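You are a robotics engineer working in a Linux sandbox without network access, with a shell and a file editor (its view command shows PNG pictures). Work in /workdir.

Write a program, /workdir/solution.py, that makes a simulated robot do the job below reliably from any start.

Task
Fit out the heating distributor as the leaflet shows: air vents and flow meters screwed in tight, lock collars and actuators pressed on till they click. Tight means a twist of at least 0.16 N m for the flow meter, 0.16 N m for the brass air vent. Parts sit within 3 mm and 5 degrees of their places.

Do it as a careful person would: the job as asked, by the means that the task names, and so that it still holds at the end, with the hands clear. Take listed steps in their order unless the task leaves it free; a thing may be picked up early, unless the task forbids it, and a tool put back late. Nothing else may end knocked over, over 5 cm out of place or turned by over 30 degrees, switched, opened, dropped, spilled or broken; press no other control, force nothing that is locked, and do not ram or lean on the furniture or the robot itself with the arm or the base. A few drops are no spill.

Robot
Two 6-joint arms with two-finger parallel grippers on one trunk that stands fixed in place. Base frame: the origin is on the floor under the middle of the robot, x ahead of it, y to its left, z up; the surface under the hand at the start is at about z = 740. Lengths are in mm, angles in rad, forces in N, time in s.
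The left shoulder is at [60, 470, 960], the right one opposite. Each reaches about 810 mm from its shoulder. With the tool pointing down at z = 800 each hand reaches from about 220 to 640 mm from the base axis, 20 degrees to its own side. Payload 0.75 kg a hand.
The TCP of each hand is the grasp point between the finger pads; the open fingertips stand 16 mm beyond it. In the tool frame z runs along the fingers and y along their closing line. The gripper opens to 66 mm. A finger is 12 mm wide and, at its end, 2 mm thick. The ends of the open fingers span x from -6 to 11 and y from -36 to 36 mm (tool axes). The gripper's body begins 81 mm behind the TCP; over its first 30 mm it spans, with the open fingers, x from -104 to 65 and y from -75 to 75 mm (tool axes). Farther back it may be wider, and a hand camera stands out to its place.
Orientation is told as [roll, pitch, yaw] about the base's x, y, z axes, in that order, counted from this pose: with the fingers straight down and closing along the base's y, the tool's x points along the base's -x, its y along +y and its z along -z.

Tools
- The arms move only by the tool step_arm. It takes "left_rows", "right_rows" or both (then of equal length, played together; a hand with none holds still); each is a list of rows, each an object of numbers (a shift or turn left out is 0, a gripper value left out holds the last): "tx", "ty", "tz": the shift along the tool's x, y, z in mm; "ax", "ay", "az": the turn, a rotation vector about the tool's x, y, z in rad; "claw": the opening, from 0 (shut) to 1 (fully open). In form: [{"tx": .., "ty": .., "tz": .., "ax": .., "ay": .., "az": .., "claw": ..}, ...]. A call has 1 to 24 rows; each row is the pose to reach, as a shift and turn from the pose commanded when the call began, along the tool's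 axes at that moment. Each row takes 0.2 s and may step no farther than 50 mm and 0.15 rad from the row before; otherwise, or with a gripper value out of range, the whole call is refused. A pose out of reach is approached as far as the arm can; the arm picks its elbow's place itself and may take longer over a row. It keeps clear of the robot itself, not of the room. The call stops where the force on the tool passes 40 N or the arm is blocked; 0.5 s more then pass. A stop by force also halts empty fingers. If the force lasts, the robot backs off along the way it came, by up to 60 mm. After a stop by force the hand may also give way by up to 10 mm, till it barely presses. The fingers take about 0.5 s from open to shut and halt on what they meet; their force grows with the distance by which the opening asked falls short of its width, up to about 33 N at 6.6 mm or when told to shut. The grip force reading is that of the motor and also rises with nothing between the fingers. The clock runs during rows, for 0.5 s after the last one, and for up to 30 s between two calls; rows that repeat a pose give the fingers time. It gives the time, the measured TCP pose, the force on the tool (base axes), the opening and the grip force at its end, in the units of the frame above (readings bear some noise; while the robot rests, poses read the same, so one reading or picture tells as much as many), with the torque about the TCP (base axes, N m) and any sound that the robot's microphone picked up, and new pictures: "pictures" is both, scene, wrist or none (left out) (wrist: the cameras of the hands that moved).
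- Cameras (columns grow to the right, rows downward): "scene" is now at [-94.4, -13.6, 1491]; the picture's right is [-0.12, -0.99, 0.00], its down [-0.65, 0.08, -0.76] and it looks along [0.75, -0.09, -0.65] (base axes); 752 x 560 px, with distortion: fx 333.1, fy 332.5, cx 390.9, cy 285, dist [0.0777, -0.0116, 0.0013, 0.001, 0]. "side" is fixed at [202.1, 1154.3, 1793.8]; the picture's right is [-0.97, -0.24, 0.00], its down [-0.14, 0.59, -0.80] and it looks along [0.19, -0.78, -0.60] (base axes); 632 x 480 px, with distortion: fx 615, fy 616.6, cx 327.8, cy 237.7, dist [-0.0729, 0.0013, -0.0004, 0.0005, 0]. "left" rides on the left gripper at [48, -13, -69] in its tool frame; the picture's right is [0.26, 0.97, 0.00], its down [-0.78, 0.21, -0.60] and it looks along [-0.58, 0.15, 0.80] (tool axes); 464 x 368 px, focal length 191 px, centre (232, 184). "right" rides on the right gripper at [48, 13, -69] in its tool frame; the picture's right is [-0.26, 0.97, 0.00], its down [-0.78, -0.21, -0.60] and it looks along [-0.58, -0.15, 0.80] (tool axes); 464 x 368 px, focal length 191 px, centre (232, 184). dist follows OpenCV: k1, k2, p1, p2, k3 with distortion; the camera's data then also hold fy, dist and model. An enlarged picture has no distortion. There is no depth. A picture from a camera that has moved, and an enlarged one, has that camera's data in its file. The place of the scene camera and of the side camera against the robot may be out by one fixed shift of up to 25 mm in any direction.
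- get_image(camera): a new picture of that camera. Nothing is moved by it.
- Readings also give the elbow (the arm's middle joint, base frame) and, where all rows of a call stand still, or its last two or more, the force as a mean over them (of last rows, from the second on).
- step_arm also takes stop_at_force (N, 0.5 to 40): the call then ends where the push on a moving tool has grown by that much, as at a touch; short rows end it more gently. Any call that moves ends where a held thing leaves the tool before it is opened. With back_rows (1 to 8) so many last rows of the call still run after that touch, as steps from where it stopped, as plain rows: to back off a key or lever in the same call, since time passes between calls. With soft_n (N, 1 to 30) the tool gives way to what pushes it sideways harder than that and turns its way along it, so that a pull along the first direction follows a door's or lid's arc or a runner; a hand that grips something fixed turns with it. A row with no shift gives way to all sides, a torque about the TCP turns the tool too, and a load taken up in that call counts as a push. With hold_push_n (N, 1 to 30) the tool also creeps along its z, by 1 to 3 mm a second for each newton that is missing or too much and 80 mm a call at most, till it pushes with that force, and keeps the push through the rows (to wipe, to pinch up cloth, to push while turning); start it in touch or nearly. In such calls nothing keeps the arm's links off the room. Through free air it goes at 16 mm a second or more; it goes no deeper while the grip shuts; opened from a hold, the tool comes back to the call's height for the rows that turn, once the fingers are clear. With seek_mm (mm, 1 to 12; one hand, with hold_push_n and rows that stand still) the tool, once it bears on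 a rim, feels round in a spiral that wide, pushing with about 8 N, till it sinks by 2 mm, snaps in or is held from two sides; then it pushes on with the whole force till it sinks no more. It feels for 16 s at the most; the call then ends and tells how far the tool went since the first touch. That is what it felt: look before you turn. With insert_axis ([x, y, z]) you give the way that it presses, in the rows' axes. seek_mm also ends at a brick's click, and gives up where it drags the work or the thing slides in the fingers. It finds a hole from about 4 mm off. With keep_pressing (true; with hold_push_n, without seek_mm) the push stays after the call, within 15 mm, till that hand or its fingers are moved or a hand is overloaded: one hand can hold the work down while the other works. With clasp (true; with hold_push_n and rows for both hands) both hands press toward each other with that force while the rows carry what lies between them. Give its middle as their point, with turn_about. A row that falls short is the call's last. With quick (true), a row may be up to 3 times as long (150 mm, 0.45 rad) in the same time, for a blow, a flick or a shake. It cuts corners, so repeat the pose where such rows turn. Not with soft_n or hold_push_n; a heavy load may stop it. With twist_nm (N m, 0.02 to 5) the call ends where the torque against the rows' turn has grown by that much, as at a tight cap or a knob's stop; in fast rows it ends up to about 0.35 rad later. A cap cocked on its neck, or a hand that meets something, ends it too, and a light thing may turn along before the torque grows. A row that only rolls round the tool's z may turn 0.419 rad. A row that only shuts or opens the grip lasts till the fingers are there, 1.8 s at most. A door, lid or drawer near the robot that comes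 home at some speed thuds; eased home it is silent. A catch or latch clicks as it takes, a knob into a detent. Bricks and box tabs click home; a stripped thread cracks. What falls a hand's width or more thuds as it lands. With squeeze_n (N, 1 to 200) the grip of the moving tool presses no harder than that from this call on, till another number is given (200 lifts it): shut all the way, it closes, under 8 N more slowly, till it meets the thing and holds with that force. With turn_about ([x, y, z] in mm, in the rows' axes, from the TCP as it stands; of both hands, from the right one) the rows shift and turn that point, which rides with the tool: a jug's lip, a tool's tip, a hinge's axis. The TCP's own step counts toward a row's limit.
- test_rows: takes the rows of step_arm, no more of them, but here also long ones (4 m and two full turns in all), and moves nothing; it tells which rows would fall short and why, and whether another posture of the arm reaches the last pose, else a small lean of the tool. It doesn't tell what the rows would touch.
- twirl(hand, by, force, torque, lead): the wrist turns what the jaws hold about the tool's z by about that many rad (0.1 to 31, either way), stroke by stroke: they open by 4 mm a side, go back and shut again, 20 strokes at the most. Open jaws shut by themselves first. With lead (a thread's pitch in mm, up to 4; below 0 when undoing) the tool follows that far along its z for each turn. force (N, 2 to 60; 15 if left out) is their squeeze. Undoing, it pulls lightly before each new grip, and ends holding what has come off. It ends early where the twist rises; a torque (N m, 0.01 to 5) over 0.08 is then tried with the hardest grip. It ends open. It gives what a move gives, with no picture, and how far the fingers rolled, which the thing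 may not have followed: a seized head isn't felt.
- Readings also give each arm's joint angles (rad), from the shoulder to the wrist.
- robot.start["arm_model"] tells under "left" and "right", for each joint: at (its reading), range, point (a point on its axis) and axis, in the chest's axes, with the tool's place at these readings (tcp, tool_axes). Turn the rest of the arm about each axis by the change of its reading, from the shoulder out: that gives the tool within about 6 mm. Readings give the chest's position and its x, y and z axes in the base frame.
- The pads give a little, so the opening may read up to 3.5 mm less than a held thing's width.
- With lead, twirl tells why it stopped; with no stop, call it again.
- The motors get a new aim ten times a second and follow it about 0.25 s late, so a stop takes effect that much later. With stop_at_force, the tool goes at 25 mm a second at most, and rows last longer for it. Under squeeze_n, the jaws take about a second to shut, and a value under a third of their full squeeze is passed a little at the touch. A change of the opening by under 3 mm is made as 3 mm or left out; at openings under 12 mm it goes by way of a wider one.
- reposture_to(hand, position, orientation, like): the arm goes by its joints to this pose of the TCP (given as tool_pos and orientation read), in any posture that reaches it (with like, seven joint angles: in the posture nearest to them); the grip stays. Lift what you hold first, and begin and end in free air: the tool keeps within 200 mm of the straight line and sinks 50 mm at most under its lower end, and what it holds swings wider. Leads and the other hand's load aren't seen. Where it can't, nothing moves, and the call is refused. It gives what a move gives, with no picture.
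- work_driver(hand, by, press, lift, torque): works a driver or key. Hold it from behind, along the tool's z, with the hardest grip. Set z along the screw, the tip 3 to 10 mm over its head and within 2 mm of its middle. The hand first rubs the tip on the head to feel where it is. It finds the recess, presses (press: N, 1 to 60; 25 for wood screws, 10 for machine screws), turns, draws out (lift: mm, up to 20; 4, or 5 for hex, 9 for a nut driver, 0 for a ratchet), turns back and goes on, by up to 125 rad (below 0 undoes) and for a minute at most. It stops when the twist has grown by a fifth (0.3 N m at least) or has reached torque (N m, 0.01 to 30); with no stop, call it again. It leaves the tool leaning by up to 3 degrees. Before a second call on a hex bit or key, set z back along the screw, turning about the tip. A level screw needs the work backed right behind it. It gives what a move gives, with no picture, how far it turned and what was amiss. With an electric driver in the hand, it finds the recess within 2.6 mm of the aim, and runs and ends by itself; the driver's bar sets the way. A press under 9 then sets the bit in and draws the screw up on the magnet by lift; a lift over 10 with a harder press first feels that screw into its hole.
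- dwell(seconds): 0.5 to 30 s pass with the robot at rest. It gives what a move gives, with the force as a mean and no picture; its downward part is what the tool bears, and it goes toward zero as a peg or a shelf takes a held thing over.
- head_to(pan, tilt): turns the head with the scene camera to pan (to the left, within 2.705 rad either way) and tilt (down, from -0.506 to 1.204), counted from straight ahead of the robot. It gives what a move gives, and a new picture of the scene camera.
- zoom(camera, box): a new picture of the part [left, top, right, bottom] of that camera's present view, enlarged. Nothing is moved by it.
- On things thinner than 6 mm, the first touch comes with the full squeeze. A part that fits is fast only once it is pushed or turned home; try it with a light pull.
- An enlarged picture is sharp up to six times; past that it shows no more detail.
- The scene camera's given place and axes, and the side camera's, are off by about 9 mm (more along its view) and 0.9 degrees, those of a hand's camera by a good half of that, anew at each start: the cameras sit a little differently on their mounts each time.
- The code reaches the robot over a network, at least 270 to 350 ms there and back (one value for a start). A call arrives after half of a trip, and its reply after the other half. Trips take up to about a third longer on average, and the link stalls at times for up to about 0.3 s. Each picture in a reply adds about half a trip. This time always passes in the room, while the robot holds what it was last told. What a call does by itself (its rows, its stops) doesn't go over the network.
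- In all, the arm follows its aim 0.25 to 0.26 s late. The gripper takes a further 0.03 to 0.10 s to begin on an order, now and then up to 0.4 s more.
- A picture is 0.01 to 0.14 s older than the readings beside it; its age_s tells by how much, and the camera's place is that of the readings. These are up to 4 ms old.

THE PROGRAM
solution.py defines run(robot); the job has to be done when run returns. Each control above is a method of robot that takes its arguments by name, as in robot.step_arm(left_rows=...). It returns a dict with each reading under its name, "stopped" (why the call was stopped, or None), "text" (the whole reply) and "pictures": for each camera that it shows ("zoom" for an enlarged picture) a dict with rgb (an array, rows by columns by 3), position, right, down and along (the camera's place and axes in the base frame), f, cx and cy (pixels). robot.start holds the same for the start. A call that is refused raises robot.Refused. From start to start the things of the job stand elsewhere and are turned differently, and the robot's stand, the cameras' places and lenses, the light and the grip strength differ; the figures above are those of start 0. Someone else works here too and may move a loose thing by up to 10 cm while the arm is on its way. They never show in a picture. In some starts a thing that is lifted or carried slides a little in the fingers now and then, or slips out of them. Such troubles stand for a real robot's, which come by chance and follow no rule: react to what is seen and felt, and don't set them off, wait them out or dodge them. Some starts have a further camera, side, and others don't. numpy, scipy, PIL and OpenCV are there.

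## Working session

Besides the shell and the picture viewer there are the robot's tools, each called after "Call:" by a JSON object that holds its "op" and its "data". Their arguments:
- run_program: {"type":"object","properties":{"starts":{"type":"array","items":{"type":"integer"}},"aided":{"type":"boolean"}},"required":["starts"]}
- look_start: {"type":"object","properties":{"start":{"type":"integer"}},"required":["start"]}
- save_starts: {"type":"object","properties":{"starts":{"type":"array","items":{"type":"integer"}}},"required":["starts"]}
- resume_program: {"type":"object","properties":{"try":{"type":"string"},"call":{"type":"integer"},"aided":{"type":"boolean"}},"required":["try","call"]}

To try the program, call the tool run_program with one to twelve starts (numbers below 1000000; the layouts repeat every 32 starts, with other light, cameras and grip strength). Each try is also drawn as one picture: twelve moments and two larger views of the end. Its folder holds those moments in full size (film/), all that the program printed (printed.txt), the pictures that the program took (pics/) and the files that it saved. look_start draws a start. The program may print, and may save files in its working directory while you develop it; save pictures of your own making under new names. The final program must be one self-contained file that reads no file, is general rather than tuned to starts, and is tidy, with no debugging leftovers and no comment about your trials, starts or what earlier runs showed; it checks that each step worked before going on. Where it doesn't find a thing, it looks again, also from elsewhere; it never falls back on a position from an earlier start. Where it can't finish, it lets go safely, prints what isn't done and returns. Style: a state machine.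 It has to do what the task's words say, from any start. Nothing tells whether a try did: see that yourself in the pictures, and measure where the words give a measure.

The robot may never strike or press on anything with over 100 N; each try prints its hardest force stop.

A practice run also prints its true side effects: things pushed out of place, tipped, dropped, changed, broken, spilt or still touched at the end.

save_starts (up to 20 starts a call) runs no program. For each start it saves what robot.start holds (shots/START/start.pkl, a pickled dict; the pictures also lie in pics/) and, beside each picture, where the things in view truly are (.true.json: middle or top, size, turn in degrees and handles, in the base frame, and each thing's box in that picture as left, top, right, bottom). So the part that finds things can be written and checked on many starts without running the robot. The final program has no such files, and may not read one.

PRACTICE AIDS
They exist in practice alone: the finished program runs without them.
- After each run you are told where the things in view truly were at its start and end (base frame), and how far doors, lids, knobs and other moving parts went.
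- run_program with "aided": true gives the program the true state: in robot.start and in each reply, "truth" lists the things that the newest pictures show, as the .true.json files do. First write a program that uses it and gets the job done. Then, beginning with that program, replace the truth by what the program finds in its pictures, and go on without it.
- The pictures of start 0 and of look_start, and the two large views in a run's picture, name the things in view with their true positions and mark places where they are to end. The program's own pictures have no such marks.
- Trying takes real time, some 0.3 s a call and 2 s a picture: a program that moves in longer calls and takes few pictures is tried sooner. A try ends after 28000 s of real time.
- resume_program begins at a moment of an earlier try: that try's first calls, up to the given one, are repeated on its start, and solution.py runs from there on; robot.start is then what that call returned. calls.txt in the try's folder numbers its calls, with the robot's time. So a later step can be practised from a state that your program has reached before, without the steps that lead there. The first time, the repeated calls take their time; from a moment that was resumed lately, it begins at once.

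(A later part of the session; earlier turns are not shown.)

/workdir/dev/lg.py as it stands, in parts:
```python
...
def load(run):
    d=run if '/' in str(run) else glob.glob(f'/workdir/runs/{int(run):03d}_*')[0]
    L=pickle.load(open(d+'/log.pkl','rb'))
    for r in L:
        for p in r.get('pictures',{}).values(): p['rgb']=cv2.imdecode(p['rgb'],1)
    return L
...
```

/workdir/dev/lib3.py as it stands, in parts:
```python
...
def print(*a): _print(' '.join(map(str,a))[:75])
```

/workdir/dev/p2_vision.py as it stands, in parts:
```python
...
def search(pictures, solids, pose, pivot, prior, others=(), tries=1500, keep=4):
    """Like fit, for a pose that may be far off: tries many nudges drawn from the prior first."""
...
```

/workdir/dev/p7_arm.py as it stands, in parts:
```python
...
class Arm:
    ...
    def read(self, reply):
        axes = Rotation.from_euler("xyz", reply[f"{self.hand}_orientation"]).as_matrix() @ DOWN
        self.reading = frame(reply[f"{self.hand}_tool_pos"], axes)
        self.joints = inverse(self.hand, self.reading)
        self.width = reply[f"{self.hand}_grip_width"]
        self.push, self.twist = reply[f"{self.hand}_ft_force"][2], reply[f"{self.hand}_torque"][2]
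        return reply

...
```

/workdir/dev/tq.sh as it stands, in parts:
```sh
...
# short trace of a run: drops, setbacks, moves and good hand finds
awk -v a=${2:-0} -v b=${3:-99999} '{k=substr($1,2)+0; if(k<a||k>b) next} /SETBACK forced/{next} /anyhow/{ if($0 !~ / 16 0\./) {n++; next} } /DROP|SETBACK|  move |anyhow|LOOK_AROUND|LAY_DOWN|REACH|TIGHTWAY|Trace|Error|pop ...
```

Call:
{"op": "run_program", "data": {"starts": [162,171,194,69,70,71,72,73,74,79,80,81], "aided": true}}

```text
start 162: the program ran to its end; ended at 2990 s after 1600 calls; force stops 1, the hardest at 40 N; side effects: none; picture: runs/030_start162/film.png
truly, at the start (base frame, mm): brass air vent middle [493.0, -302.0, 787.0], turned 82.0 degrees; brass air vent middle [502.0, -232.0, 787.0], turned 82.0 degrees; flow meter middle [557.0, -336.0, 788.0], turned 82.0 degrees; flow meter middle [565.0, -276.0, 788.0], turned 82.0 degrees; flow meter middle [573.0, -217.0, 788.0], turned 82.0 degrees; red lock collar middle [723.0, 195.0, 753.0], turned 70.0 degrees; red lock collar middle [577.0, 321.0, 753.0], turned 113.0 degrees; red lock collar middle [646.0, 374.0, 753.0], turned 94.0 degrees; white valve actuator middle [558.0, 164.0, 767.0], turned 117.0 degrees; white valve actuator middle [549.0, 255.0, 767.0], turned 102.0 degrees; white valve actuator middle [477.0, 314.0, 767.0], turned 81.0 degrees; leaflet middle [310.0, 42.0, 873.0], turned 85.0 degrees; drilled wooden block middle [531.0, -272.0, 751.0], turned 82.0 degrees
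truly, at the end (base frame, mm): brass air vent middle [600.0, 132.0, 847.0], turned -93.0 degrees; brass air vent middle [500.0, 132.0, 847.0], turned 127.0 degrees; flow meter middle [600.0, -45.0, 848.0], turned 176.0 degrees; flow meter middle [600.0, 10.0, 848.0], turned 173.0 degrees; flow meter middle [600.0, 65.0, 848.0], turned 157.0 degrees; red lock collar middle [600.0, 65.0, 830.0], turned 81.0 degrees; red lock collar middle [600.0, 10.0, 830.0], turned -179.0 degrees; red lock collar middle [600.0, -45.0, 830.0], turned 74.0 degrees; white valve actuator middle [500.0, 10.0, 838.0], turned 56.0 degrees; white valve actuator middle [500.0, 65.0, 838.0], turned 88.0 degrees; white valve actuator middle [500.0, -45.0, 838.0], turned 102.0 degrees
All parts are fitted.

start 171: the program ran to its end; ended at 2912 s after 1597 calls; force stops 1, the hardest at 40 N; side effects: none; picture: runs/030_start171/film.png
truly, at the start (base frame, mm): brass air vent middle [531.0, -291.0, 787.0], turned 95.0 degrees; brass air vent middle [525.0, -221.0, 787.0], turned 95.0 degrees; flow meter middle [600.0, -310.0, 788.0], turned 95.0 degrees; flow meter middle [595.0, -251.0, 788.0], turned 95.0 degrees; flow meter middle [591.0, -191.0, 788.0], turned 95.0 degrees; red lock collar middle [693.0, 252.0, 753.0], turned 93.0 degrees; red lock collar middle [678.0, 325.0, 753.0], turned 124.0 degrees; red lock collar middle [726.0, 388.0, 753.0], turned 58.0 degrees; white valve actuator middle [406.0, 214.0, 767.0], turned 68.0 degrees; white valve actuator middle [552.0, 255.0, 767.0], turned 92.0 degrees; white valve actuator middle [452.0, 330.0, 767.0], turned 114.0 degrees
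truly, at the end (base frame, mm): brass air vent middle [500.0, 132.0, 847.0], turned 46.0 degrees; brass air vent middle [600.0, 132.0, 847.0], turned 70.0 degrees; flow meter middle [600.0, 10.0, 848.0], turned 57.0 degrees; flow meter middle [600.0, -45.0, 848.0], turned 83.0 degrees; flow meter middle [600.0, 65.0, 848.0], turned -170.0 degrees; red lock collar middle [600.0, -45.0, 830.0], turned 26.0 degrees; red lock collar middle [600.0, 65.0, 830.0], turned 101.0 degrees; red lock collar middle [600.0, 10.0, 830.0], turned 94.0 degrees; white valve actuator middle [500.0, 10.0, 838.0], turned 103.0 degrees; white valve actuator middle [500.0, -45.0, 838.0], turned 97.0 degrees; white valve actuator middle [500.0, 65.0, 838.0], turned 134.0 degrees
PUT: the lock collar does not go in
All parts are fitted.

start 194: the program ran to its end; ended at 3185 s after 1613 calls; force stops 0; side effects: none; picture: runs/030_start194/film.png
truly, at the start (base frame, mm): brass air vent middle [493.0, -302.0, 787.0], turned 82.0 degrees; brass air vent middle [502.0, -232.0, 787.0], turned 82.0 degrees; flow meter middle [557.0, -336.0, 788.0], turned 82.0 degrees; flow meter middle [565.0, -276.0, 788.0], turned 82.0 degrees; flow meter middle [573.0, -217.0, 788.0], turned 82.0 degrees; red lock collar middle [723.0, 195.0, 753.0], turned 70.0 degrees; red lock collar middle [577.0, 321.0, 753.0], turned 113.0 degrees; red lock collar middle [646.0, 374.0, 753.0], turned 94.0 degrees; white valve actuator middle [558.0, 164.0, 767.0], turned 117.0 degrees; white valve actuator middle [549.0, 255.0, 767.0], turned 102.0 degrees; white valve actuator middle [477.0, 314.0, 767.0], turned 81.0 degrees; leaflet middle [310.0, 42.0, 873.0], turned 85.0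 degrees; drilled wooden block middle [531.0, -272.0, 751.0], turned 82.0 degrees
truly, at the end (base frame, mm): brass air vent middle [600.0, 132.0, 847.0], turned -100.0 degrees; brass air vent middle [500.0, 132.0, 847.0], turned 127.0 degrees; flow meter middle [600.0, -45.0, 848.0], turned 171.0 degrees; flow meter middle [600.0, 10.0, 848.0], turned 178.0 degrees; flow meter middle [600.0, 65.0, 848.0], turned -180.0 degrees; red lock collar middle [600.0, 65.0, 830.0], turned 88.0 degrees; red lock collar middle [600.0, 10.0, 830.0], turned -151.0 degrees; red lock collar middle [600.0, -45.0, 830.0], turned 144.0 degrees; white valve actuator middle [500.0, 10.0, 838.0], turned 137.0 degrees; white valve actuator middle [500.0, -45.0, 838.0], turned 114.0 degrees; white valve actuator middle [500.0, 65.0, 838.0], turned 77.0 degrees
PICK: the actuator is not where it was seen
PUT: the lock collar does not go in
PUT: the lock collar does not go in
All parts are fitted.

start 69: the program ran to its end; ended at 2192 s after 1051 calls; force stops 0; side effects: none; picture: runs/030_start69/film.png
truly, at the start (base frame, mm): brass air vent middle [439.0, 260.0, 787.0], turned -88.0 degrees; brass air vent middle [441.0, 190.0, 787.0], turned -88.0 degrees; flow meter middle [370.0, 283.0, 788.0], turned -88.0 degrees; flow meter middle [372.0, 223.0, 788.0], turned -88.0 degrees; flow meter middle [374.0, 163.0, 788.0], turned -88.0 degrees; red lock collar middle [507.0, -218.0, 753.0], turned -69.0 degrees; red lock collar middle [464.0, -321.0, 753.0], turned -74.0 degrees; red lock collar middle [417.0, -392.0, 753.0], turned -76.0 degrees; white valve actuator middle [451.0, -150.0, 767.0], turned -92.0 degrees; white valve actuator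 middle [542.0, -321.0, 767.0], turned -112.0 degrees; white valve actuator middle [664.0, -390.0, 767.0], turned -113.0 degrees; drilled wooden block middle [406.0, 224.0, 751.0], turned -88.0 degrees
truly, at the end (base frame, mm): brass air vent middle [500.0, -132.0, 847.0], turned -103.0 degrees; brass air vent middle [600.0, -132.0, 847.0], turned -98.0 degrees; flow meter middle [500.0, 45.0, 848.0], turned -117.0 degrees; flow meter middle [500.0, -10.0, 848.0], turned -124.0 degrees; flow meter middle [500.0, -65.0, 848.0], turned -124.0 degrees; red lock collar middle [500.0, 45.0, 830.0], turned -79.0 degrees; red lock collar middle [500.0, -10.0, 830.0], turned 6.0 degrees; red lock collar middle [500.0, -65.0, 830.0], turned 8.0 degrees; white valve actuator middle [600.0, 45.0, 838.0], turned -111.0 degrees; white valve actuator middle [600.0, -65.0, 838.0], turned -5.0 degrees; white valve actuator middle [600.0, -10.0, 838.0], turned -32.0 degrees
All parts are fitted.

start 70: the program ran to its end; ended at 2283 s after 1098 calls; force stops 0; side effects: none; picture: runs/030_start70/film.png
truly, at the start (base frame, mm): brass air vent middle [473.0, 267.0, 787.0], turned -110.0 degrees; brass air vent middle [448.0, 201.0, 787.0], turned -110.0 degrees; flow meter middle [418.0, 314.0, 788.0], turned -110.0 degrees; flow meter middle [397.0, 257.0, 788.0], turned -110.0 degrees; flow meter middle [376.0, 201.0, 788.0], turned -110.0 degrees; red lock collar middle [480.0, -249.0, 753.0], turned -90.0 degrees; red lock collar middle [423.0, -280.0, 753.0], turned -70.0 degrees; red lock collar middle [369.0, -367.0, 753.0], turned -84.0 degrees; white valve actuator middle [606.0, -222.0, 767.0], turned -124.0 degrees; white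 valve actuator middle [540.0, -317.0, 767.0], turned -77.0 degrees; white valve actuator middle [567.0, -428.0, 767.0], turned -109.0 degrees; drilled wooden block middle [429.0, 246.0, 751.0], turned -110.0 degrees
truly, at the end (base frame, mm): brass air vent middle [600.0, -132.0, 847.0], turned -53.0 degrees; brass air vent middle [500.0, -132.0, 847.0], turned -37.0 degrees; flow meter middle [500.0, 45.0, 848.0], turned -152.0 degrees; flow meter middle [500.0, -10.0, 848.0], turned -140.0 degrees; flow meter middle [500.0, -65.0, 848.0], turned -154.0 degrees; red lock collar middle [500.0, -10.0, 830.0], turned -15.0 degrees; red lock collar middle [500.0, 45.0, 830.0], turned -97.0 degrees; red lock collar middle [500.0, -65.0, 830.0], turned -114.0 degrees; white valve actuator middle [600.0, 45.0, 838.0], turned -158.0 degrees; white valve actuator middle [600.0, -65.0, 838.0], turned -57.0 degrees; white valve actuator middle [600.0, -10.0, 838.0], turned -102.0 degrees; drilled wooden block middle [428.0, 245.0, 751.0], turned -110.0 degrees
All parts are fitted.

start 71: the program ran to its end; ended at 2314 s after 1071 calls; force stops 0; side effects: none; picture: runs/030_start71/film.png
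truly, at the start (base frame, mm): brass air vent middle [483.0, 251.0, 787.0], turned -78.0 degrees; brass air vent middle [498.0, 182.0, 787.0], turned -78.0 degrees; flow meter middle [411.0, 260.0, 788.0], turned -78.0 degrees; flow meter middle [424.0, 202.0, 788.0], turned -78.0 degrees; flow meter middle [437.0, 143.0, 788.0], turned -78.0 degrees; red lock collar middle [429.0, -193.0, 753.0], turned -77.0 degrees; red lock collar middle [481.0, -315.0, 753.0], turned -119.0 degrees; red lock collar middle [461.0, -378.0, 753.0], turned -120.0 degrees; white valve actuator middle [566.0, -274.0, 767.0], turned -109.0 degrees; white valve actuator middle [669.0, -223.0, 767.0], turned -122.0 degrees; white valve actuator middle [639.0, -379.0, 767.0], turned -69.0 degrees; drilled wooden block middle [458.0, 209.0, 751.0], turned -78.0 degrees
truly, at the end (base frame, mm): brass air vent middle [500.0, -132.0, 847.0], turned -93.0 degrees; brass air vent middle [600.0, -132.0, 847.0], turned -54.0 degrees; flow meter middle [500.0, -10.0, 848.0], turned -28.0 degrees; flow meter middle [500.0, 45.0, 848.0], turned -27.0 degrees; flow meter middle [500.0, -65.0, 848.0], turned -112.0 degrees; red lock collar middle [500.0, 45.0, 830.0], turned 31.0 degrees; red lock collar middle [500.0, -10.0, 830.0], turned -55.0 degrees; red lock collar middle [500.0, -65.0, 830.0], turned -32.0 degrees; white valve actuator middle [600.0, -65.0, 838.0], turned -124.0 degrees; white valve actuator middle [600.0, 45.0, 838.0], turned -122.0 degrees; white valve actuator middle [600.0, -10.0, 838.0], turned 3.0 degrees
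PICK: the actuator is not where it was seen
All parts are fitted.

start 72: the program ran to its end; ended at 2298 s after 1084 calls; force stops 0; side effects: none; picture: runs/030_start72/film.png
truly, at the start (base frame, mm): brass air vent middle [565.0, 277.0, 787.0], turned -78.0 degrees; brass air vent middle [579.0, 208.0, 787.0], turned -78.0 degrees; flow meter middle [493.0, 287.0, 788.0], turned -78.0 degrees; flow meter middle [506.0, 228.0, 788.0], turned -78.0 degrees; flow meter middle [518.0, 170.0, 788.0], turned -78.0 degrees; red lock collar middle [428.0, -144.0, 753.0], turned -98.0 degrees; red lock collar middle [532.0, -285.0, 753.0], turned -127.0 degrees; red lock collar middle [431.0, -387.0, 753.0], turned -90.0 degrees; white valve actuator middle [605.0, -249.0, 767.0], turned -85.0 degrees; white valve actuator middle [635.0, -347.0, 767.0], turned -78.0 degrees; white valve actuator middle [548.0, -414.0, 767.0], turned -99.0 degrees
truly, at the end (base frame, mm): brass air vent middle [500.0, -132.0, 847.0], turned -63.0 degrees; brass air vent middle [600.0, -132.0, 847.0], turned -53.0 degrees; flow meter middle [500.0, 45.0, 848.0], turned -49.0 degrees; flow meter middle [500.0, -65.0, 848.0], turned -106.0 degrees; flow meter middle [500.0, -10.0, 848.0], turned -33.0 degrees; red lock collar middle [500.0, -10.0, 830.0], turned -42.0 degrees; red lock collar middle [500.0, 45.0, 830.0], turned -118.0 degrees; red lock collar middle [500.0, -65.0, 830.0], turned -105.0 degrees; white valve actuator middle [600.0, 45.0, 838.0], turned -14.0 degrees; white valve actuator middle [600.0, -10.0, 838.0], turned -4.0 degrees; white valve actuator middle [600.0, -65.0, 838.0], turned -68.0 degrees
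All parts are fitted.

start 73: the program ran to its end; ended at 2236 s after 1108 calls; force stops 0; side effects: none; picture: runs/030_start73/film.png
truly, at the start (base frame, mm): brass air vent middle [665.0, 314.0, 787.0], turned -73.0 degrees; brass air vent middle [685.0, 247.0, 787.0], turned -73.0 degrees; flow meter middle [592.0, 318.0, 788.0], turned -73.0 degrees; flow meter middle [610.0, 261.0, 788.0], turned -73.0 degrees; flow meter middle [627.0, 203.0, 788.0], turned -73.0 degrees; red lock collar middle [426.0, -242.0, 753.0], turned -108.0 degrees; red lock collar middle [488.0, -338.0, 753.0], turned -102.0 degrees; red lock collar middle [424.0, -341.0, 753.0], turned -78.0 degrees; white valve actuator middle [588.0, -261.0, 767.0], turned -125.0 degrees; white valve actuator middle [606.0, -338.0, 767.0], turned -65.0 degrees; white valve actuator middle [551.0, -463.0, 767.0], turned -82.0 degrees
truly, at the end (base frame, mm): brass air vent middle [600.0, -132.0, 847.0], turned -69.0 degrees; brass air vent middle [500.0, -132.0, 847.0], turned -53.0 degrees; flow meter middle [500.0, -10.0, 848.0], turned -39.0 degrees; flow meter middle [500.0, 45.0, 848.0], turned -43.0 degrees; flow meter middle [500.0, -65.0, 848.0], turned -112.0 degrees; red lock collar middle [500.0, -10.0, 830.0], turned -48.0 degrees; red lock collar middle [500.0, 45.0, 830.0], turned -6.0 degrees; red lock collar middle [500.0, -65.0, 830.0], turned 6.0 degrees; white valve actuator middle [600.0, 45.0, 838.0], turned -75.0 degrees; white valve actuator middle [600.0, -10.0, 838.0], turned 15.0 degrees; white valve actuator middle [600.0, -65.0, 838.0], turned 33.0 degrees
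All parts are fitted.

start 74: the program ran to its end; ended at 2517 s after 1189 calls; force stops 0; side effects: none; picture: runs/030_start74/film.png
truly, at the start (base frame, mm): brass air vent middle [604.0, 278.0, 787.0], turned -113.0 degrees; brass air vent middle [576.0, 213.0, 787.0], turned -113.0 degrees; flow meter middle [551.0, 327.0, 788.0], turned -113.0 degrees; flow meter middle [528.0, 272.0, 788.0], turned -113.0 degrees; flow meter middle [504.0, 217.0, 788.0], turned -113.0 degrees; red lock collar middle [569.0, -177.0, 753.0], turned -67.0 degrees; red lock collar middle [525.0, -336.0, 753.0], turned -89.0 degrees; red lock collar middle [344.0, -318.0, 753.0], turned -129.0 degrees; white valve actuator middle [457.0, -177.0, 767.0], turned -125.0 degrees; white valve actuator middle [600.0, -336.0, 767.0], turned -64.0 degrees; white valve actuator middle [667.0, -405.0, 767.0], turned -81.0 degrees; drilled wooden block middle [559.0, 259.0, 751.0], turned -113.0 degrees
truly, at the end (base frame, mm): brass air vent middle [600.0, -132.0, 847.0], turned -125.0 degrees; brass air vent middle [500.0, -132.0, 847.0], turned -98.0 degrees; flow meter middle [500.0, -65.0, 848.0], turned -84.0 degrees; flow meter middle [500.0, -10.0, 848.0], turned -70.0 degrees; flow meter middle [500.0, 45.0, 848.0], turned -54.0 degrees; red lock collar middle [500.0, 45.0, 830.0], turned -82.0 degrees; red lock collar middle [500.0, -10.0, 830.0], turned -3.0 degrees; red lock collar middle [500.0, -65.0, 830.0], turned -70.0 degrees; white valve actuator middle [600.0, -10.0, 838.0], turned -65.0 degrees; white valve actuator middle [600.0, 45.0, 838.0], turned 86.0 degrees; white valve actuator middle [600.0, -65.0, 838.0], turned -94.0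 degrees
PICK: the actuator is not where it was seen
PUT: the right arm was stopped: stopped in row 5 (right hand): the held thi
All parts are fitted.

start 79: the program ran to its end; ended at 2295 s after 1103 calls; force stops 0; side effects: none; picture: runs/030_start79/film.png
truly, at the start (base frame, mm): brass air vent middle [637.0, 248.0, 787.0], turned -126.0 degrees; brass air vent middle [596.0, 192.0, 787.0], turned -126.0 degrees; flow meter middle [596.0, 308.0, 788.0], turned -126.0 degrees; flow meter middle [561.0, 260.0, 788.0], turned -126.0 degrees; flow meter middle [526.0, 211.0, 788.0], turned -126.0 degrees; red lock collar middle [497.0, -201.0, 753.0], turned -64.0 degrees; red lock collar middle [392.0, -279.0, 753.0], turned -107.0 degrees; red lock collar middle [388.0, -369.0, 753.0], turned -125.0 degrees; white valve actuator middle [562.0, -193.0, 767.0], turned -99.0 degrees; white valve actuator middle [575.0, -328.0, 767.0], turned -59.0 degrees; white valve actuator middle [708.0, -404.0, 767.0], turned -128.0 degrees
truly, at the end (base frame, mm): brass air vent middle [500.0, -132.0, 847.0], turned -115.0 degrees; brass air vent middle [600.0, -132.0, 847.0], turned -110.0 degrees; flow meter middle [500.0, -65.0, 848.0], turned -101.0 degrees; flow meter middle [500.0, -10.0, 848.0], turned -100.0 degrees; flow meter middle [500.0, 45.0, 848.0], turned -70.0 degrees; red lock collar middle [500.0, 45.0, 830.0], turned -74.0 degrees; red lock collar middle [500.0, -10.0, 830.0], turned -145.0 degrees; red lock collar middle [500.0, -65.0, 830.0], turned -150.0 degrees; white valve actuator middle [600.0, -10.0, 838.0], turned -110.0 degrees; white valve actuator middle [600.0, -65.0, 838.0], turned -34.0 degrees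; white valve actuator middle [600.0, 45.0, 838.0], turned -47.0 degrees
PICK: the actuator is not where it was seen
All parts are fitted.

start 80: the program ran to its end; ended at 2243 s after 1053 calls; force stops 0; side effects: none; picture: runs/030_start80/film.png
truly, at the start (base frame, mm): brass air vent middle [610.0, 362.0, 787.0], turned -69.0 degrees; brass air vent middle [636.0, 296.0, 787.0], turned -69.0 degrees; flow meter middle [538.0, 360.0, 788.0], turned -69.0 degrees; flow meter middle [560.0, 304.0, 788.0], turned -69.0 degrees; flow meter middle [581.0, 248.0, 788.0], turned -69.0 degrees; red lock collar middle [439.0, -161.0, 753.0], turned -54.0 degrees; red lock collar middle [406.0, -252.0, 753.0], turned -101.0 degrees; red lock collar middle [470.0, -444.0, 753.0], turned -85.0 degrees; white valve actuator middle [547.0, -273.0, 767.0], turned -86.0 degrees; white valve actuator middle [542.0, -349.0, 767.0], turned -106.0 degrees; white valve actuator middle [618.0, -458.0, 767.0], turned -72.0 degrees; drilled wooden block middle [591.0, 317.0, 751.0], turned -69.0 degrees
truly, at the end (base frame, mm): brass air vent middle [600.0, -132.0, 847.0], turned -48.0 degrees; brass air vent middle [500.0, -132.0, 847.0], turned -48.0 degrees; flow meter middle [500.0, 45.0, 848.0], turned -29.0 degrees; flow meter middle [500.0, -10.0, 848.0], turned -35.0 degrees; flow meter middle [500.0, -65.0, 848.0], turned -117.0 degrees; red lock collar middle [500.0, 45.0, 830.0], turned 20.0 degrees; red lock collar middle [500.0, -65.0, 830.0], turned -136.0 degrees; red lock collar middle [500.0, -10.0, 830.0], turned -80.0 degrees; white valve actuator middle [600.0, -10.0, 838.0], turned -101.0 degrees; white valve actuator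 middle [600.0, -65.0, 838.0], turned -81.0 degrees; white valve actuator middle [600.0, 45.0, 838.0], turned 78.0 degrees
All parts are fitted.

start 81: the program ran to its end; ended at 2275 s after 1069 calls; force stops 0; side effects: none; picture: runs/030_start81/film.png
truly, at the start (base frame, mm): brass air vent middle [498.0, 263.0, 787.0], turned -94.0 degrees; brass air vent middle [494.0, 193.0, 787.0], turned -94.0 degrees; flow meter middle [432.0, 292.0, 788.0], turned -94.0 degrees; flow meter middle [428.0, 233.0, 788.0], turned -94.0 degrees; flow meter middle [424.0, 173.0, 788.0], turned -94.0 degrees; red lock collar middle [423.0, -193.0, 753.0], turned -126.0 degrees; red lock collar middle [376.0, -326.0, 753.0], turned -72.0 degrees; red lock collar middle [485.0, -292.0, 753.0], turned -75.0 degrees; white valve actuator middle [572.0, -235.0, 767.0], turned -117.0 degrees; white valve actuator middle [652.0, -312.0, 767.0], turned -78.0 degrees; white valve actuator middle [540.0, -362.0, 767.0], turned -76.0 degrees; drilled wooden block middle [462.0, 230.0, 751.0], turned -94.0 degrees
truly, at the end (base frame, mm): brass air vent middle [500.0, -132.0, 847.0], turned -63.0 degrees; brass air vent middle [600.0, -132.0, 847.0], turned -104.0 degrees; flow meter middle [500.0, 45.0, 848.0], turned -44.0 degrees; flow meter middle [500.0, -10.0, 848.0], turned -129.0 degrees; flow meter middle [500.0, -65.0, 848.0], turned -128.0 degrees; red lock collar middle [500.0, -10.0, 830.0], turned -156.0 degrees; red lock collar middle [500.0, -65.0, 830.0], turned -99.0 degrees; red lock collar middle [500.0, 45.0, 830.0], turned 16.0 degrees; white valve actuator middle [600.0, -65.0, 838.0], turned -9.0 degrees; white valve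 actuator middle [600.0, 45.0, 838.0], turned 31.0 degrees; white valve actuator middle [600.0, -10.0, 838.0], turned -80.0 degrees
PICK: the actuator is not where it was seen
All parts are fitted.
```

```bash
cd /workdir/dev; export OMP_NUM_THREADS=1 OPENBLAS_NUM_THREADS=1; cat > h4.py <<'E'
import sys,glob,re,pickle
import numpy as np
A=[];back=[]
for d in sorted(glob.glob('/workdir/runs/029_*')+glob.glob('/workdir/runs/030_*')):
    T=open(d+'/trace.txt').read().split('\n'); L=pickle.load(open(d+'/log.pkl','rb'))
    cur=None
    for l in T:
        if '] SCREW' in l: cur=[]
        elif cur is not None and 'stroke' in l: cur.append((int(l[1:l.index(']')]),float(re.search(r'Tz (\S+)',l)[1]),float(l.split()[2])))
        elif cur and '] SURVEY' in l:
            run=np.median([c[1] for c in cur[:-2]]); i=cur[-1][0]
            h='left' if 'left_rows' in L[i]['args'] else 'right'; p=np.array(L[i][h+'_tool_pos'])
            def yaw(k,step):
                while 0<=k<len(L):
                    c=[t for t in L[k].get('truth') or [] if ('vent' in t['name'] or 'meter' in t['name']) and np.hypot(*(np.array(t['centre'][:2])-site))<3]
                    if c: return c[0]['yaw']
                    k+=step
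            c=[t for t in L[i]['truth'] if ('vent' in t['name'] or 'meter' in t['name']) and t['centre'][2]>840]
            t=min(c,key=lambda t:np.hypot(*(np.array(t['centre'][:2])-p[:2]))); site=np.array(t['centre'][:2])
            w=lambda a:(a+180)%360-180
            y=[yaw(k[0],1) for k in cur[-3:]]+[yaw(len(L)-1,-1)]
            A.append((cur[-1][1]-run,cur[-2][1]-run,w(y[2]-y[1]),w(y[3]-y[2]),d[-12:],t['name'][-5:])); cur=None
a=np.array([x[:4] for x in A]); print(len(A))
for k,n in enumerate(('last twist over running','2nd last','turn in last stroke','turn afterwards')): print(n,np.percentile(a[:,k],[0,5,50,95,100]).round(2))
for x in A:
    if abs(x[3])>3 or min(x[:2])<0.2: print([round(v,2) if isinstance(v,float) else v for v in map(lambda v: float(v) if not isinstance(v,str) else v,x)])
E
python3 h4.py; cat /workdir/runs/029_*/trace.txt /workdir/runs/030_*/trace.txt | grep ">>" | grep -v "torque grew" | sed 's/^\[[0-9]*\] *>> *//; s/stopped in row [0-9]* ([a-z]* hand): //' | cut -c1-50 | sort | uniq -c | sort -rn | head
```

```text
120
last twist over running [0.16 0.21 0.37 0.52 0.57]
2nd last [0.16 0.18 0.36 0.5  0.58]
turn in last stroke [-17.   -12.05   0.     0.     0.  ]
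turn afterwards [0. 0. 0. 1. 1.]
[0.39, 0.18, -16.0, 0.0, '/029_start37', 'meter']
[0.16, 0.33, 0.0, 0.0, '/029_start39', 'meter']
[0.17, 0.25, -6.0, 0.0, '/029_start41', 'meter']
[0.28, 0.16, -12.0, 0.0, '030_start162', 'meter']
[0.26, 0.19, -11.0, 0.0, '030_start171', 'meter']
[0.31, 0.17, -13.0, 0.0, '030_start194', 'meter']
[0.2, 0.28, 0.0, 0.0, '030_start194', 'meter']
[0.43, 0.16, -17.0, 0.0, '/030_start72', 'meter']
[0.3, 0.17, 0.0, 0.0, '/030_start73', ' vent']
[0.2, 0.18, -16.0, 0.0, '/030_start73', 'meter']
[0.22, 0.18, 0.0, 0.0, '/030_start79', 'meter']
    143 snap
      4 the force on the tool passed its limit at 40 N (th
      2 the held thing left the tool; the commanded pose i
```

View /workdir/runs/030_start74/film.png

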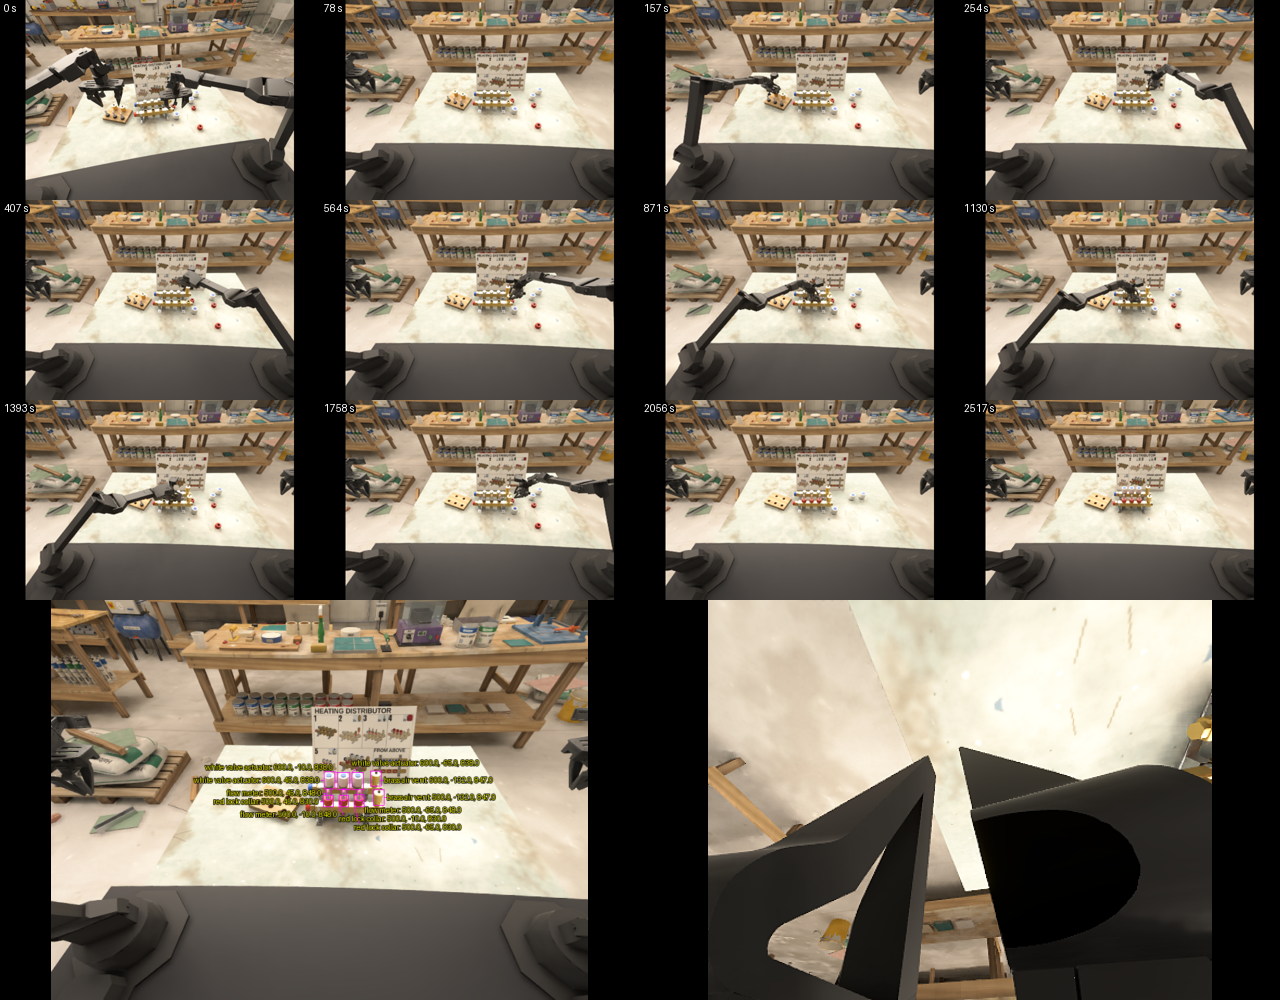

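```bash
cd /workdir/dev; ls; wc -l p[0-9]_*.py; cat p9_job.py
```

```text
a.txt
a1.py
a1_1.pkl
a1_1.txt
a1_3.pkl
a1_3.txt
a1_9.pkl
a1_9.txt
a2.py
b.txt
bak1
bak2
bak3
bak4
c1.pkl
c1.py
c2.pkl
c2.py
c3.py
c4.py
c5.py
cal.py
close.pkl
cm.py
dev.sh
dm.py
dv.py
e0.py
e1.py
e2.py
e3.py
e4.py
e5.py
e6.py
e7.py
e8.py
e9.py
ed.py
ev.py
ev1.py
ev2.py
ev3.py
ev4.py
exp1.py
exp2.py
exp3.py
exp4.py
f1.py
f2.py
g1.pkl
g1.py
g2.py
g3.py
h1.py
h2.py
h3.py
h4.py
k1.py
k2.py
k3.py
k4.py
k5.py
k6.py
lg.py
lib0.py
lib1.py
lib2.py
lib3.py
m1.py
m2.py
mk.sh
o1.txt
o2.txt
o3.txt
old
p0_base.py
p1_solid.py
p2_vision.py
p3_kin.py
p4_model.py
p5_world.py
p6_survey.py
p7_arm.py
p8_plan.py
p9_job.py
prof.py
q1.py
q2.py
q3.py
q4.py
q5.py
q6.py
q7.py
q8.py
q9.py
r1.py
r2.py
r3.py
r4.py
r5.py
r6.py
r7.py
rs.py
s1.pkl
s1.py
s2.py
s3.py
s4.py
s5.py
s6.py
sh.py
st.py
t1.py
t2.py
t3.py
t4.py
tq.sh
tr.sh
v.pkl
x1.py
   74 p0_base.py
   91 p1_solid.py
  261 p2_vision.py
   47 p3_kin.py
  107 p4_model.py
  185 p5_world.py
  186 p6_survey.py
  310 p7_arm.py
  228 p8_plan.py
  393 p9_job.py
 1882 total

# ---------------------------------------------------------------------------
# The job
# ---------------------------------------------------------------------------

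MOST_EFFORT = 20
TIGHT = 0.16                              # N m
PRESS_FORCES = (12, 19, 25, 30, 34, 38)   # N


class State(Enum):
    START = auto()
    CALIBRATE = auto()
    SURVEY = auto()
    EXAMINE = auto()
    LOOK_AROUND = auto()
    CHOOSE = auto()
    PICK = auto()
    PUT = auto()
    SCREW = auto()
    PRESS = auto()
    RECOVER = auto()
    LAY_DOWN = auto()
    FINISH = auto()
    END = auto()


class Job:
    """Each state is the method of that name; it returns the next state, or raises a Setback."""

    def __init__(self, robot):
        self.robot, self.head = robot, Head(robot)
        self.arms, self.world = [], None
        self.arm = self.seat = self.move = self.stance = None
        self.tries = self.snags = 0                 # with the part that is in the fingers; in backing off
        self.mishap = np.array([550.0, 0, TABLE])   # where a step last went wrong
        self.sought = dict.fromkeys(KINDS, 0)       # how many parts have been looked for everywhere in vain
        self.searched = set()                       # the spots at which that has been done since a part was last moved

    def run(self):
        state = State.START
        while state is not State.END:
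            try:
                state = getattr(self, state.name.lower())()
            except (Setback, self.robot.Refused) as setback:
                print(f"{state.name}: {setback}")
                state = self.after_setback(state)

    def after_setback(self, state):
        if state is State.FINISH:
            return State.END
        if self.seat is None or self.seat.effort > MOST_EFFORT + 4:
            return State.FINISH
        self.seat.effort += 1
        self.snags = self.snags + 1 if state is State.RECOVER else 0
        return State.RECOVER

    def use(self, arm):
        """Makes this the working arm; the other one keeps out of its way."""
        self.arm = arm
        for other in self.arms:
            if other is not arm:
                other.park(self.world)

    # --- looking ---

    def start(self):
        for hand in SIDE:
            self.arms.append(Arm(self.robot, hand))
            self.arms[-1].wake()
        for pan in (0, 0.25, -0.25, 0.1):
            self.world = self.head.find_distributor(pan)
            if self.world and self.head.find_leaflet(self.world):
                break
        if self.world is None:
            raise Setback("the distributor is not to be seen")
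        return State.CALIBRATE

    def calibrate(self):
        """Each hand looks at the distributor from several sides."""
        for arm in self.arms:
            side, seen = SIDE[arm.hand], 0
            for x, y, z, heading, tilt in ((-70, 70, 215, -0.8, 0.4), (-90, 50, 200, -0.2, 0.5), (-30, 80, 205, -1.4, 0.6),
                                           (-70, 70, 180, -0.8, 0.4), (-90, 90, 260, -0.8, 0.2), (-60, 60, 200, -0.5, 0.6)):
                if seen < 3:
                    arm.travel(self.world, frame(self.world.distributor[:3, 3] + (x, side * y, z), aim(side * heading, tilt)))
                    seen += arm.take_bearings(self.world)
            arm.park(self.world)
            if seen < 2:
                raise Setback(f"the {arm.hand} hand does not see the distributor")
        return State.SURVEY

    def survey(self):
        self.use(None)
        self.head.find_parts(self.world)
        return State.LOOK_AROUND if self.unsought() else State.CHOOSE

    def unsought(self):
        return [kind for kind in KINDS if self.world.missing(kind) > self.sought[kind]]

    def look_at(self, spot):
        """A hand's camera looks for missing parts around a spot."""
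        stance = self.unsought() and viewing_stance(self.world, self.arms, spot)
        if stance:
            self.use(stance.arm)
            self.arm.travel(self.world, stance.tool(frame(spot)), OPEN)
            for kind in self.unsought():
                part = self.arm.find_anyhow(self.world, kind, spot)
                self.world.loose += [part] if part else []

    def examine(self):
        """A part that is lost is first looked for where that happened: on the distributor, and below."""
        for spot in [seat.rest for seat in self.world.seats if norm((seat.rest - self.mishap)[:2]) < 30][:1] + [self.mishap]:
            self.look_at(spot)
        return State.SURVEY

    def look_around(self):
        """Missing parts are looked for where the scene has changed, on the distributor, and then all over the table."""
        def by_distance(spots):
            around = grid((-60, 61), (-60, 61), 30, 0).reshape(-1, 3)
            return sorted(spots, key=lambda spot: norm(spot - self.mishap) + 250 * self.head.sees(spot + around).all())

        for spot in (*by_distance(self.head.changes)[:5], *apply(self.world.distributor, [(0, y, PORT_TOP) for y in (-70, 30)]),
                     *by_distance(grid((300, 800), (-480, 481), 120).reshape(-1, 3))):
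            if self.unsought() and tuple(spot) not in self.searched:
                self.searched.add(tuple(spot))
                self.look_at(spot)
        self.sought = {kind: self.world.missing(kind) for kind in KINDS}
        return State.CHOOSE

    # --- deciding ---

    def choose(self):
        """Takes the seats in the leaflet's order; one for which no part can be got at is put off till the next is done."""
        world = self.world
        for arm in self.arms:
            while arm.pops:
                world.doubt_clicks(arm.pops.pop())
        seats = [seat for seat in world.seats if not seat.done and world.is_open(seat) and seat.effort < MOST_EFFORT]
        self.seat = seat = min(seats, key=lambda seat: seat.put_off, default=None)
        if seat is None:
            return State.FINISH
        for other in seats:
            if other is seat or other.kind.straddle:
                world.adopt(other)
        if seat.part:
            return self.fastening()
        self.move = next_move(world, self.arms, seat)
        if self.move:
            seat.effort += 1
            self.use(self.move.stance.arm)
            return State.PICK
        barred = [part for part in world.loose if part.kind is seat.kind and part.counted]
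        for part in barred:
            part.counted, part.sure = False, True
        if barred:
            return State.SURVEY
        if seat.put_off:
            self.sought[seat.kind] = 0
            self.searched.clear()
            for other in seats:
                other.effort += 10 * (other.kind is seat.kind)
        seat.put_off = True
        return State.SURVEY

    def fastening(self):
        self.stance = fastening_stance(self.world, self.arms, self.seat)
        if self.stance is None:
            raise Setback(f"no hand can get at the {self.seat.kind.name}")
        self.use(self.stance.arm)
        return State.PRESS if self.seat.kind.straddle else State.SCREW

    # --- fetching ---

    def pick(self):
        arm, world, part, stance = self.arm, self.world, self.move.part, self.move.stance
        kind, self.mishap = part.kind, part.middle
        above = (apply(part.pose, kind.skin) - apply(part.pose, UP * kind.grip))[:, 2].max() + 12
        views = raised(stance.tool(part.pose), np.arange(above + 10, above + 130, 15)[:, None]) @ frame((0, 0, -25))
        room = world.obstacles().clearance(*arm.balls(arm.joints_for(views), stance.opening), 18)
        arm.travel(world, views[room.argmax()], stance.opening)
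        seen = None
        for doubt, heights in ((7, (above, 20)), (2, (6, 0))):
            seen = arm.find(world, part, (doubt, doubt, 1.5), if_hidden=seen)
            if seen is None or norm((seen[:3, 3] - part.foot)[:2]) > 3 * doubt:
                world.loose.remove(part)
                world.doubted.append(part.middle)
                raise Setback(f"the {kind.name} is not where it was seen")
            part.pose = seen
            for height in heights:
                arm.slide(raised(stance.tool(part.pose), height))
        arm.claw(0)
        world.loose.remove(part)
        arm.held, arm.hold, self.tries = replace(part, sunk=False), stance.hold, 0
        self.searched.clear()
        arm.rise(20, stride=7)
        arm.rise(45)
        arm.check_hold(world)
        return State.PUT

    def put(self):
        arm, world, place = self.arm, self.world, self.move.place
        kind, final = place.kind, place is self.seat
        stance = best_of(put_stances(world, arm, place, arm.hold[None], final and self.move.part.upright))
        if stance is None:
            raise Setback(f"there is no room for the {kind.name} as it sits in the fingers")

        def at(height, turn=stance.sweep):
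            return replace(stance, hold=arm.hold).tool(place.site(height), turn)

        clear = place.mouth + place.sleeve
        arm.travel(world, at(clear + HOVER))
        for height in (clear + 10, place.mouth + 5):
            arm.take_bearings(world)
            arm.check_hold(world)
            arm.settle(at(height))
        clicks, depth = arm.clicks, self.release_height(place, at)
        sunk = self.lower(place, at, max(depth, place.mouth - 12))
        if sunk and depth < place.mouth - 12:
            self.lower(place, at, depth)
        if place.perch:
            arm.circle(at(0), 3.5, 11)
        arm.take_bearings(world)
        arm.check_hold(world)
        miss = arm.part_pose()[:3, 3] - place.rest
        if miss[2] > (place.mouth + 4 if place.sleeve else max(2.5, place.mouth / 2)) or norm(miss[:2]) > (1.2 if place.perch else 4):
            raise Setback(f"the {kind.name} does not go in")
        if stance.sweep:
            self.stroke([at(-1, turn) for turn in self.turns(stance)], push=4, guarded=True)
        self.let_go(kind.width + REGRIP_SPARE, max(clear - miss[2], kind.height - kind.grip) + 15)
        if not final:
            world.loose.append(place.filled())
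            return State.SURVEY
        place.part = place.filled()
        return self.fastened() if kind.straddle and arm.clicks > clicks else self.fastening()

    def release_height(self, place, at):
        """A collar is lowered as far as the fingers have room between the glasses, and slides down the rest."""
        if not place.sleeve:
            return 0.0
        heights = np.linspace(0, SLIDE, 9)
        joints = self.arm.joints_for(np.array([at(height - 2) for height in heights]))
        room = self.world.obstacles(place.rest).clearance(*self.arm.balls(joints, COLLAR.width + REGRIP_SPARE), AMPLE_ROOM)
        return min(heights[(room > 5) & np.isfinite(ease(joints))], default=SLIDE)

    def lower(self, place, at, height):
        """Lowers the part to a height with a light push; where it hangs on a rim, moves it in circles till it sinks."""
        arm = self.arm
        start = max(height, arm.part_pose()[2, 3] - place.rest[2] - 1)
        arm.bear(arm.joints_for(np.array([at(level) for level in np.linspace(start, height, int((start - height) / 2.5) + 2)])), 2)
        for radius in (2, 3.5, 0):
            if arm.part_pose()[2, 3] - place.rest[2] < height + np.clip((place.mouth - height) / 2, 2, 6):
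                return True
            if radius:
                arm.circle(at(height), radius, 2)
        return False

    def let_go(self, opening, rise):
        self.arm.held = None
        self.arm.relax(opening)
        self.arm.rise(rise, stride=12)

    # --- fastening ---

    @staticmethod
    def turns(stance):
        """The turns of a clockwise stroke."""
        return np.linspace(stance.sweep, -stance.sweep, int(stance.sweep / 0.055) + 3)[1:]

    def stroke(self, poses, push, guarded):
        """Turns what the fingers grip through these poses. Tells how far it went and whether it was ended early."""
        arm, before = self.arm, self.arm.tool()
        guard = {"twist_nm": TIGHT + 0.04} if guarded else {}
        stopped = arm.follow(arm.joints_for(np.array(poses)) + arm.yielding(push), **guard)
        return -gap(before, arm.tool())[5], bool(stopped)

    def height_over_home(self, seat):
        picture = self.arm.picture()
        self.arm.take_bearings(self.world, picture)
        seat.part.pose = frame((seat.home + seat.rest) / 2)
        seen = self.arm.find(self.world, seat.part, (0.7, 0.7, 3), picture)
        if seen is None:
            seat.part = None
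            raise Setback(f"the {seat.kind.name} is not to be seen on its seat")
        return seen[2, 3] - seat.home[2]

    def screw(self):
        """Turns the part down stroke by stroke, till two strokes in a row end tight and it is seen to be home."""
        arm, seat, stance = self.arm, self.seat, self.stance
        kind, site = seat.kind, frame(seat.home)
        opening, first = stance.opening, stance.tool(site, stance.sweep)
        above = kind.rest + kind.height - kind.grip + 12
        arm.travel(self.world, raised(first, above), opening)
        arm.take_bearings(self.world)
        arm.slide(raised(first, 18))
        self.height_over_home(seat)
        arm.slide(raised(first, 5))
        total, running, tight, guarded = 0.0, [WRIST_FRICTION], 0, True
        while tight < 2:
            if total > 10 * 2 * np.pi:
                raise Setback(f"the {kind.name} does not get tight")
            arm.slide(first)
            arm.claw(0)
            if not arm.grips(kind):
                raise Setback(f"the {kind.name} is not between the fingers")
            angle, early = self.stroke([stance.tool(site, turn) for turn in self.turns(stance)], 4 * (total < np.pi), guarded)
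            total += max(angle, 2.0 * early)
            tight = 0 if early or arm.twist - np.median(running) < TIGHT else tight + 1
            guarded = guarded and not (early or tight)
            running += [arm.twist] * guarded
            arm.relax(opening)
            back = np.linspace(stance.sweep - angle, stance.sweep, int(abs(angle) / 0.135) + 2)[1:]
            arm.go(arm.joints_for(np.array([raised(stance.tool(site, turn), 2) for turn in back])))
        arm.slide(raised(first, 18), stride=8)
        if self.height_over_home(seat) > kind.rest / 2:
            raise Setback(f"the {kind.name} is stuck on its thread")
        arm.rise(above - 12, stride=12)
        return self.fastened()

    def press(self):
        """Pushes the part down with the fingertips, harder and harder, till it clicks."""
        arm, seat, stance = self.arm, self.seat, self.stance
        kind = seat.kind
        touch = stance.tool(frame(seat.rest))
        above = max(kind.mouth + kind.sleeve - kind.height + 20, 28)
        arm.travel(self.world, raised(touch, above), stance.opening)
        arm.take_bearings(self.world)
        arm.settle(raised(touch, above - 8))
        arm.slide(raised(touch, 14))
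        self.height_over_home(seat)
        for height in (6, 1):
            arm.slide(raised(touch, height))
        clicks, joints = arm.clicks, arm.joints_for(raised(touch, -kind.rest))
        for force in PRESS_FORCES:
            if arm.follow([joints + arm.yielding(force)] * 2) or arm.clicks > clicks:
                break
        arm.relax()
        arm.rise(above, stride=12)
        if arm.clicks == clicks and not seat.clicked:
            raise Setback(f"the {kind.name} has not clicked")
        return self.fastened()

    def fastened(self):
        self.seat.done, self.seat.clicked, self.seat.part.pose = True, bool(self.seat.kind.straddle), frame(self.seat.home)
        for seat in self.world.seats:
            seat.put_off = False
        for arm in self.arms:
            arm.failures.clear()
        return State.SURVEY

    # --- when something is amiss, and at the end ---

    def recover(self):
        """Backs off. A part in the fingers is left if it is stuck; else it is tried again, and then set down for a new grip."""
        arm, world = self.arm, self.world
        if arm is None:
            return State.SURVEY
        self.mishap = arm.tool()[:3, 3] * (1, 1, 0) + UP * TABLE
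        arm.failures.append(arm.tool())
        if self.snags > 1 or not (arm.held and arm.grips(arm.held.kind)):
            self.let_go(arm.opening or arm.width + REGRIP_SPARE, 60)
            return State.EXAMINE if self.unsought() else State.SURVEY
        arm.relax()
        arm.rise(40, stride=12)
        self.tries += 1
        if self.tries > 1 and self.move:
            places = [place for place in waiting_places(world, arm.held.kind) if norm(place.rest - self.move.place.rest) > 1]
            self.move = best_of(Move(arm.held, stance, place, stance.merit) for place in places if place is not self.seat
                                for stance in put_stances(world, arm, place, arm.hold[None]))
        return State.PUT if self.move and self.tries < 4 else State.LAY_DOWN

    def lay_down(self):
        """The last resort: lowers the part onto a free spot of the table, however it sits in the fingers."""
        arm, goal = self.arm, landing_pose(self.world, self.arm)
        arm.travel(self.world, raised(goal, 30))
        arm.bear(arm.line(arm.tool(), goal, 4), 2)
        self.let_go(OPEN, 90)
        self.mishap = goal[:3, 3] * (1, 1, 0) + UP * TABLE
        return State.EXAMINE

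    def finish(self):
        seats = self.world.seats if self.world else []
        left = [seat.kind.name for seat in seats if not seat.done] if seats else ["all of it"]
        print("Not done: " + ", ".join(left) if left else "All parts are fitted.")
        if self.arm and self.arm.held:
            self.lay_down()
        if self.world:
            self.use(None)
        return State.END


def run(robot):
    Job(robot).run()
```

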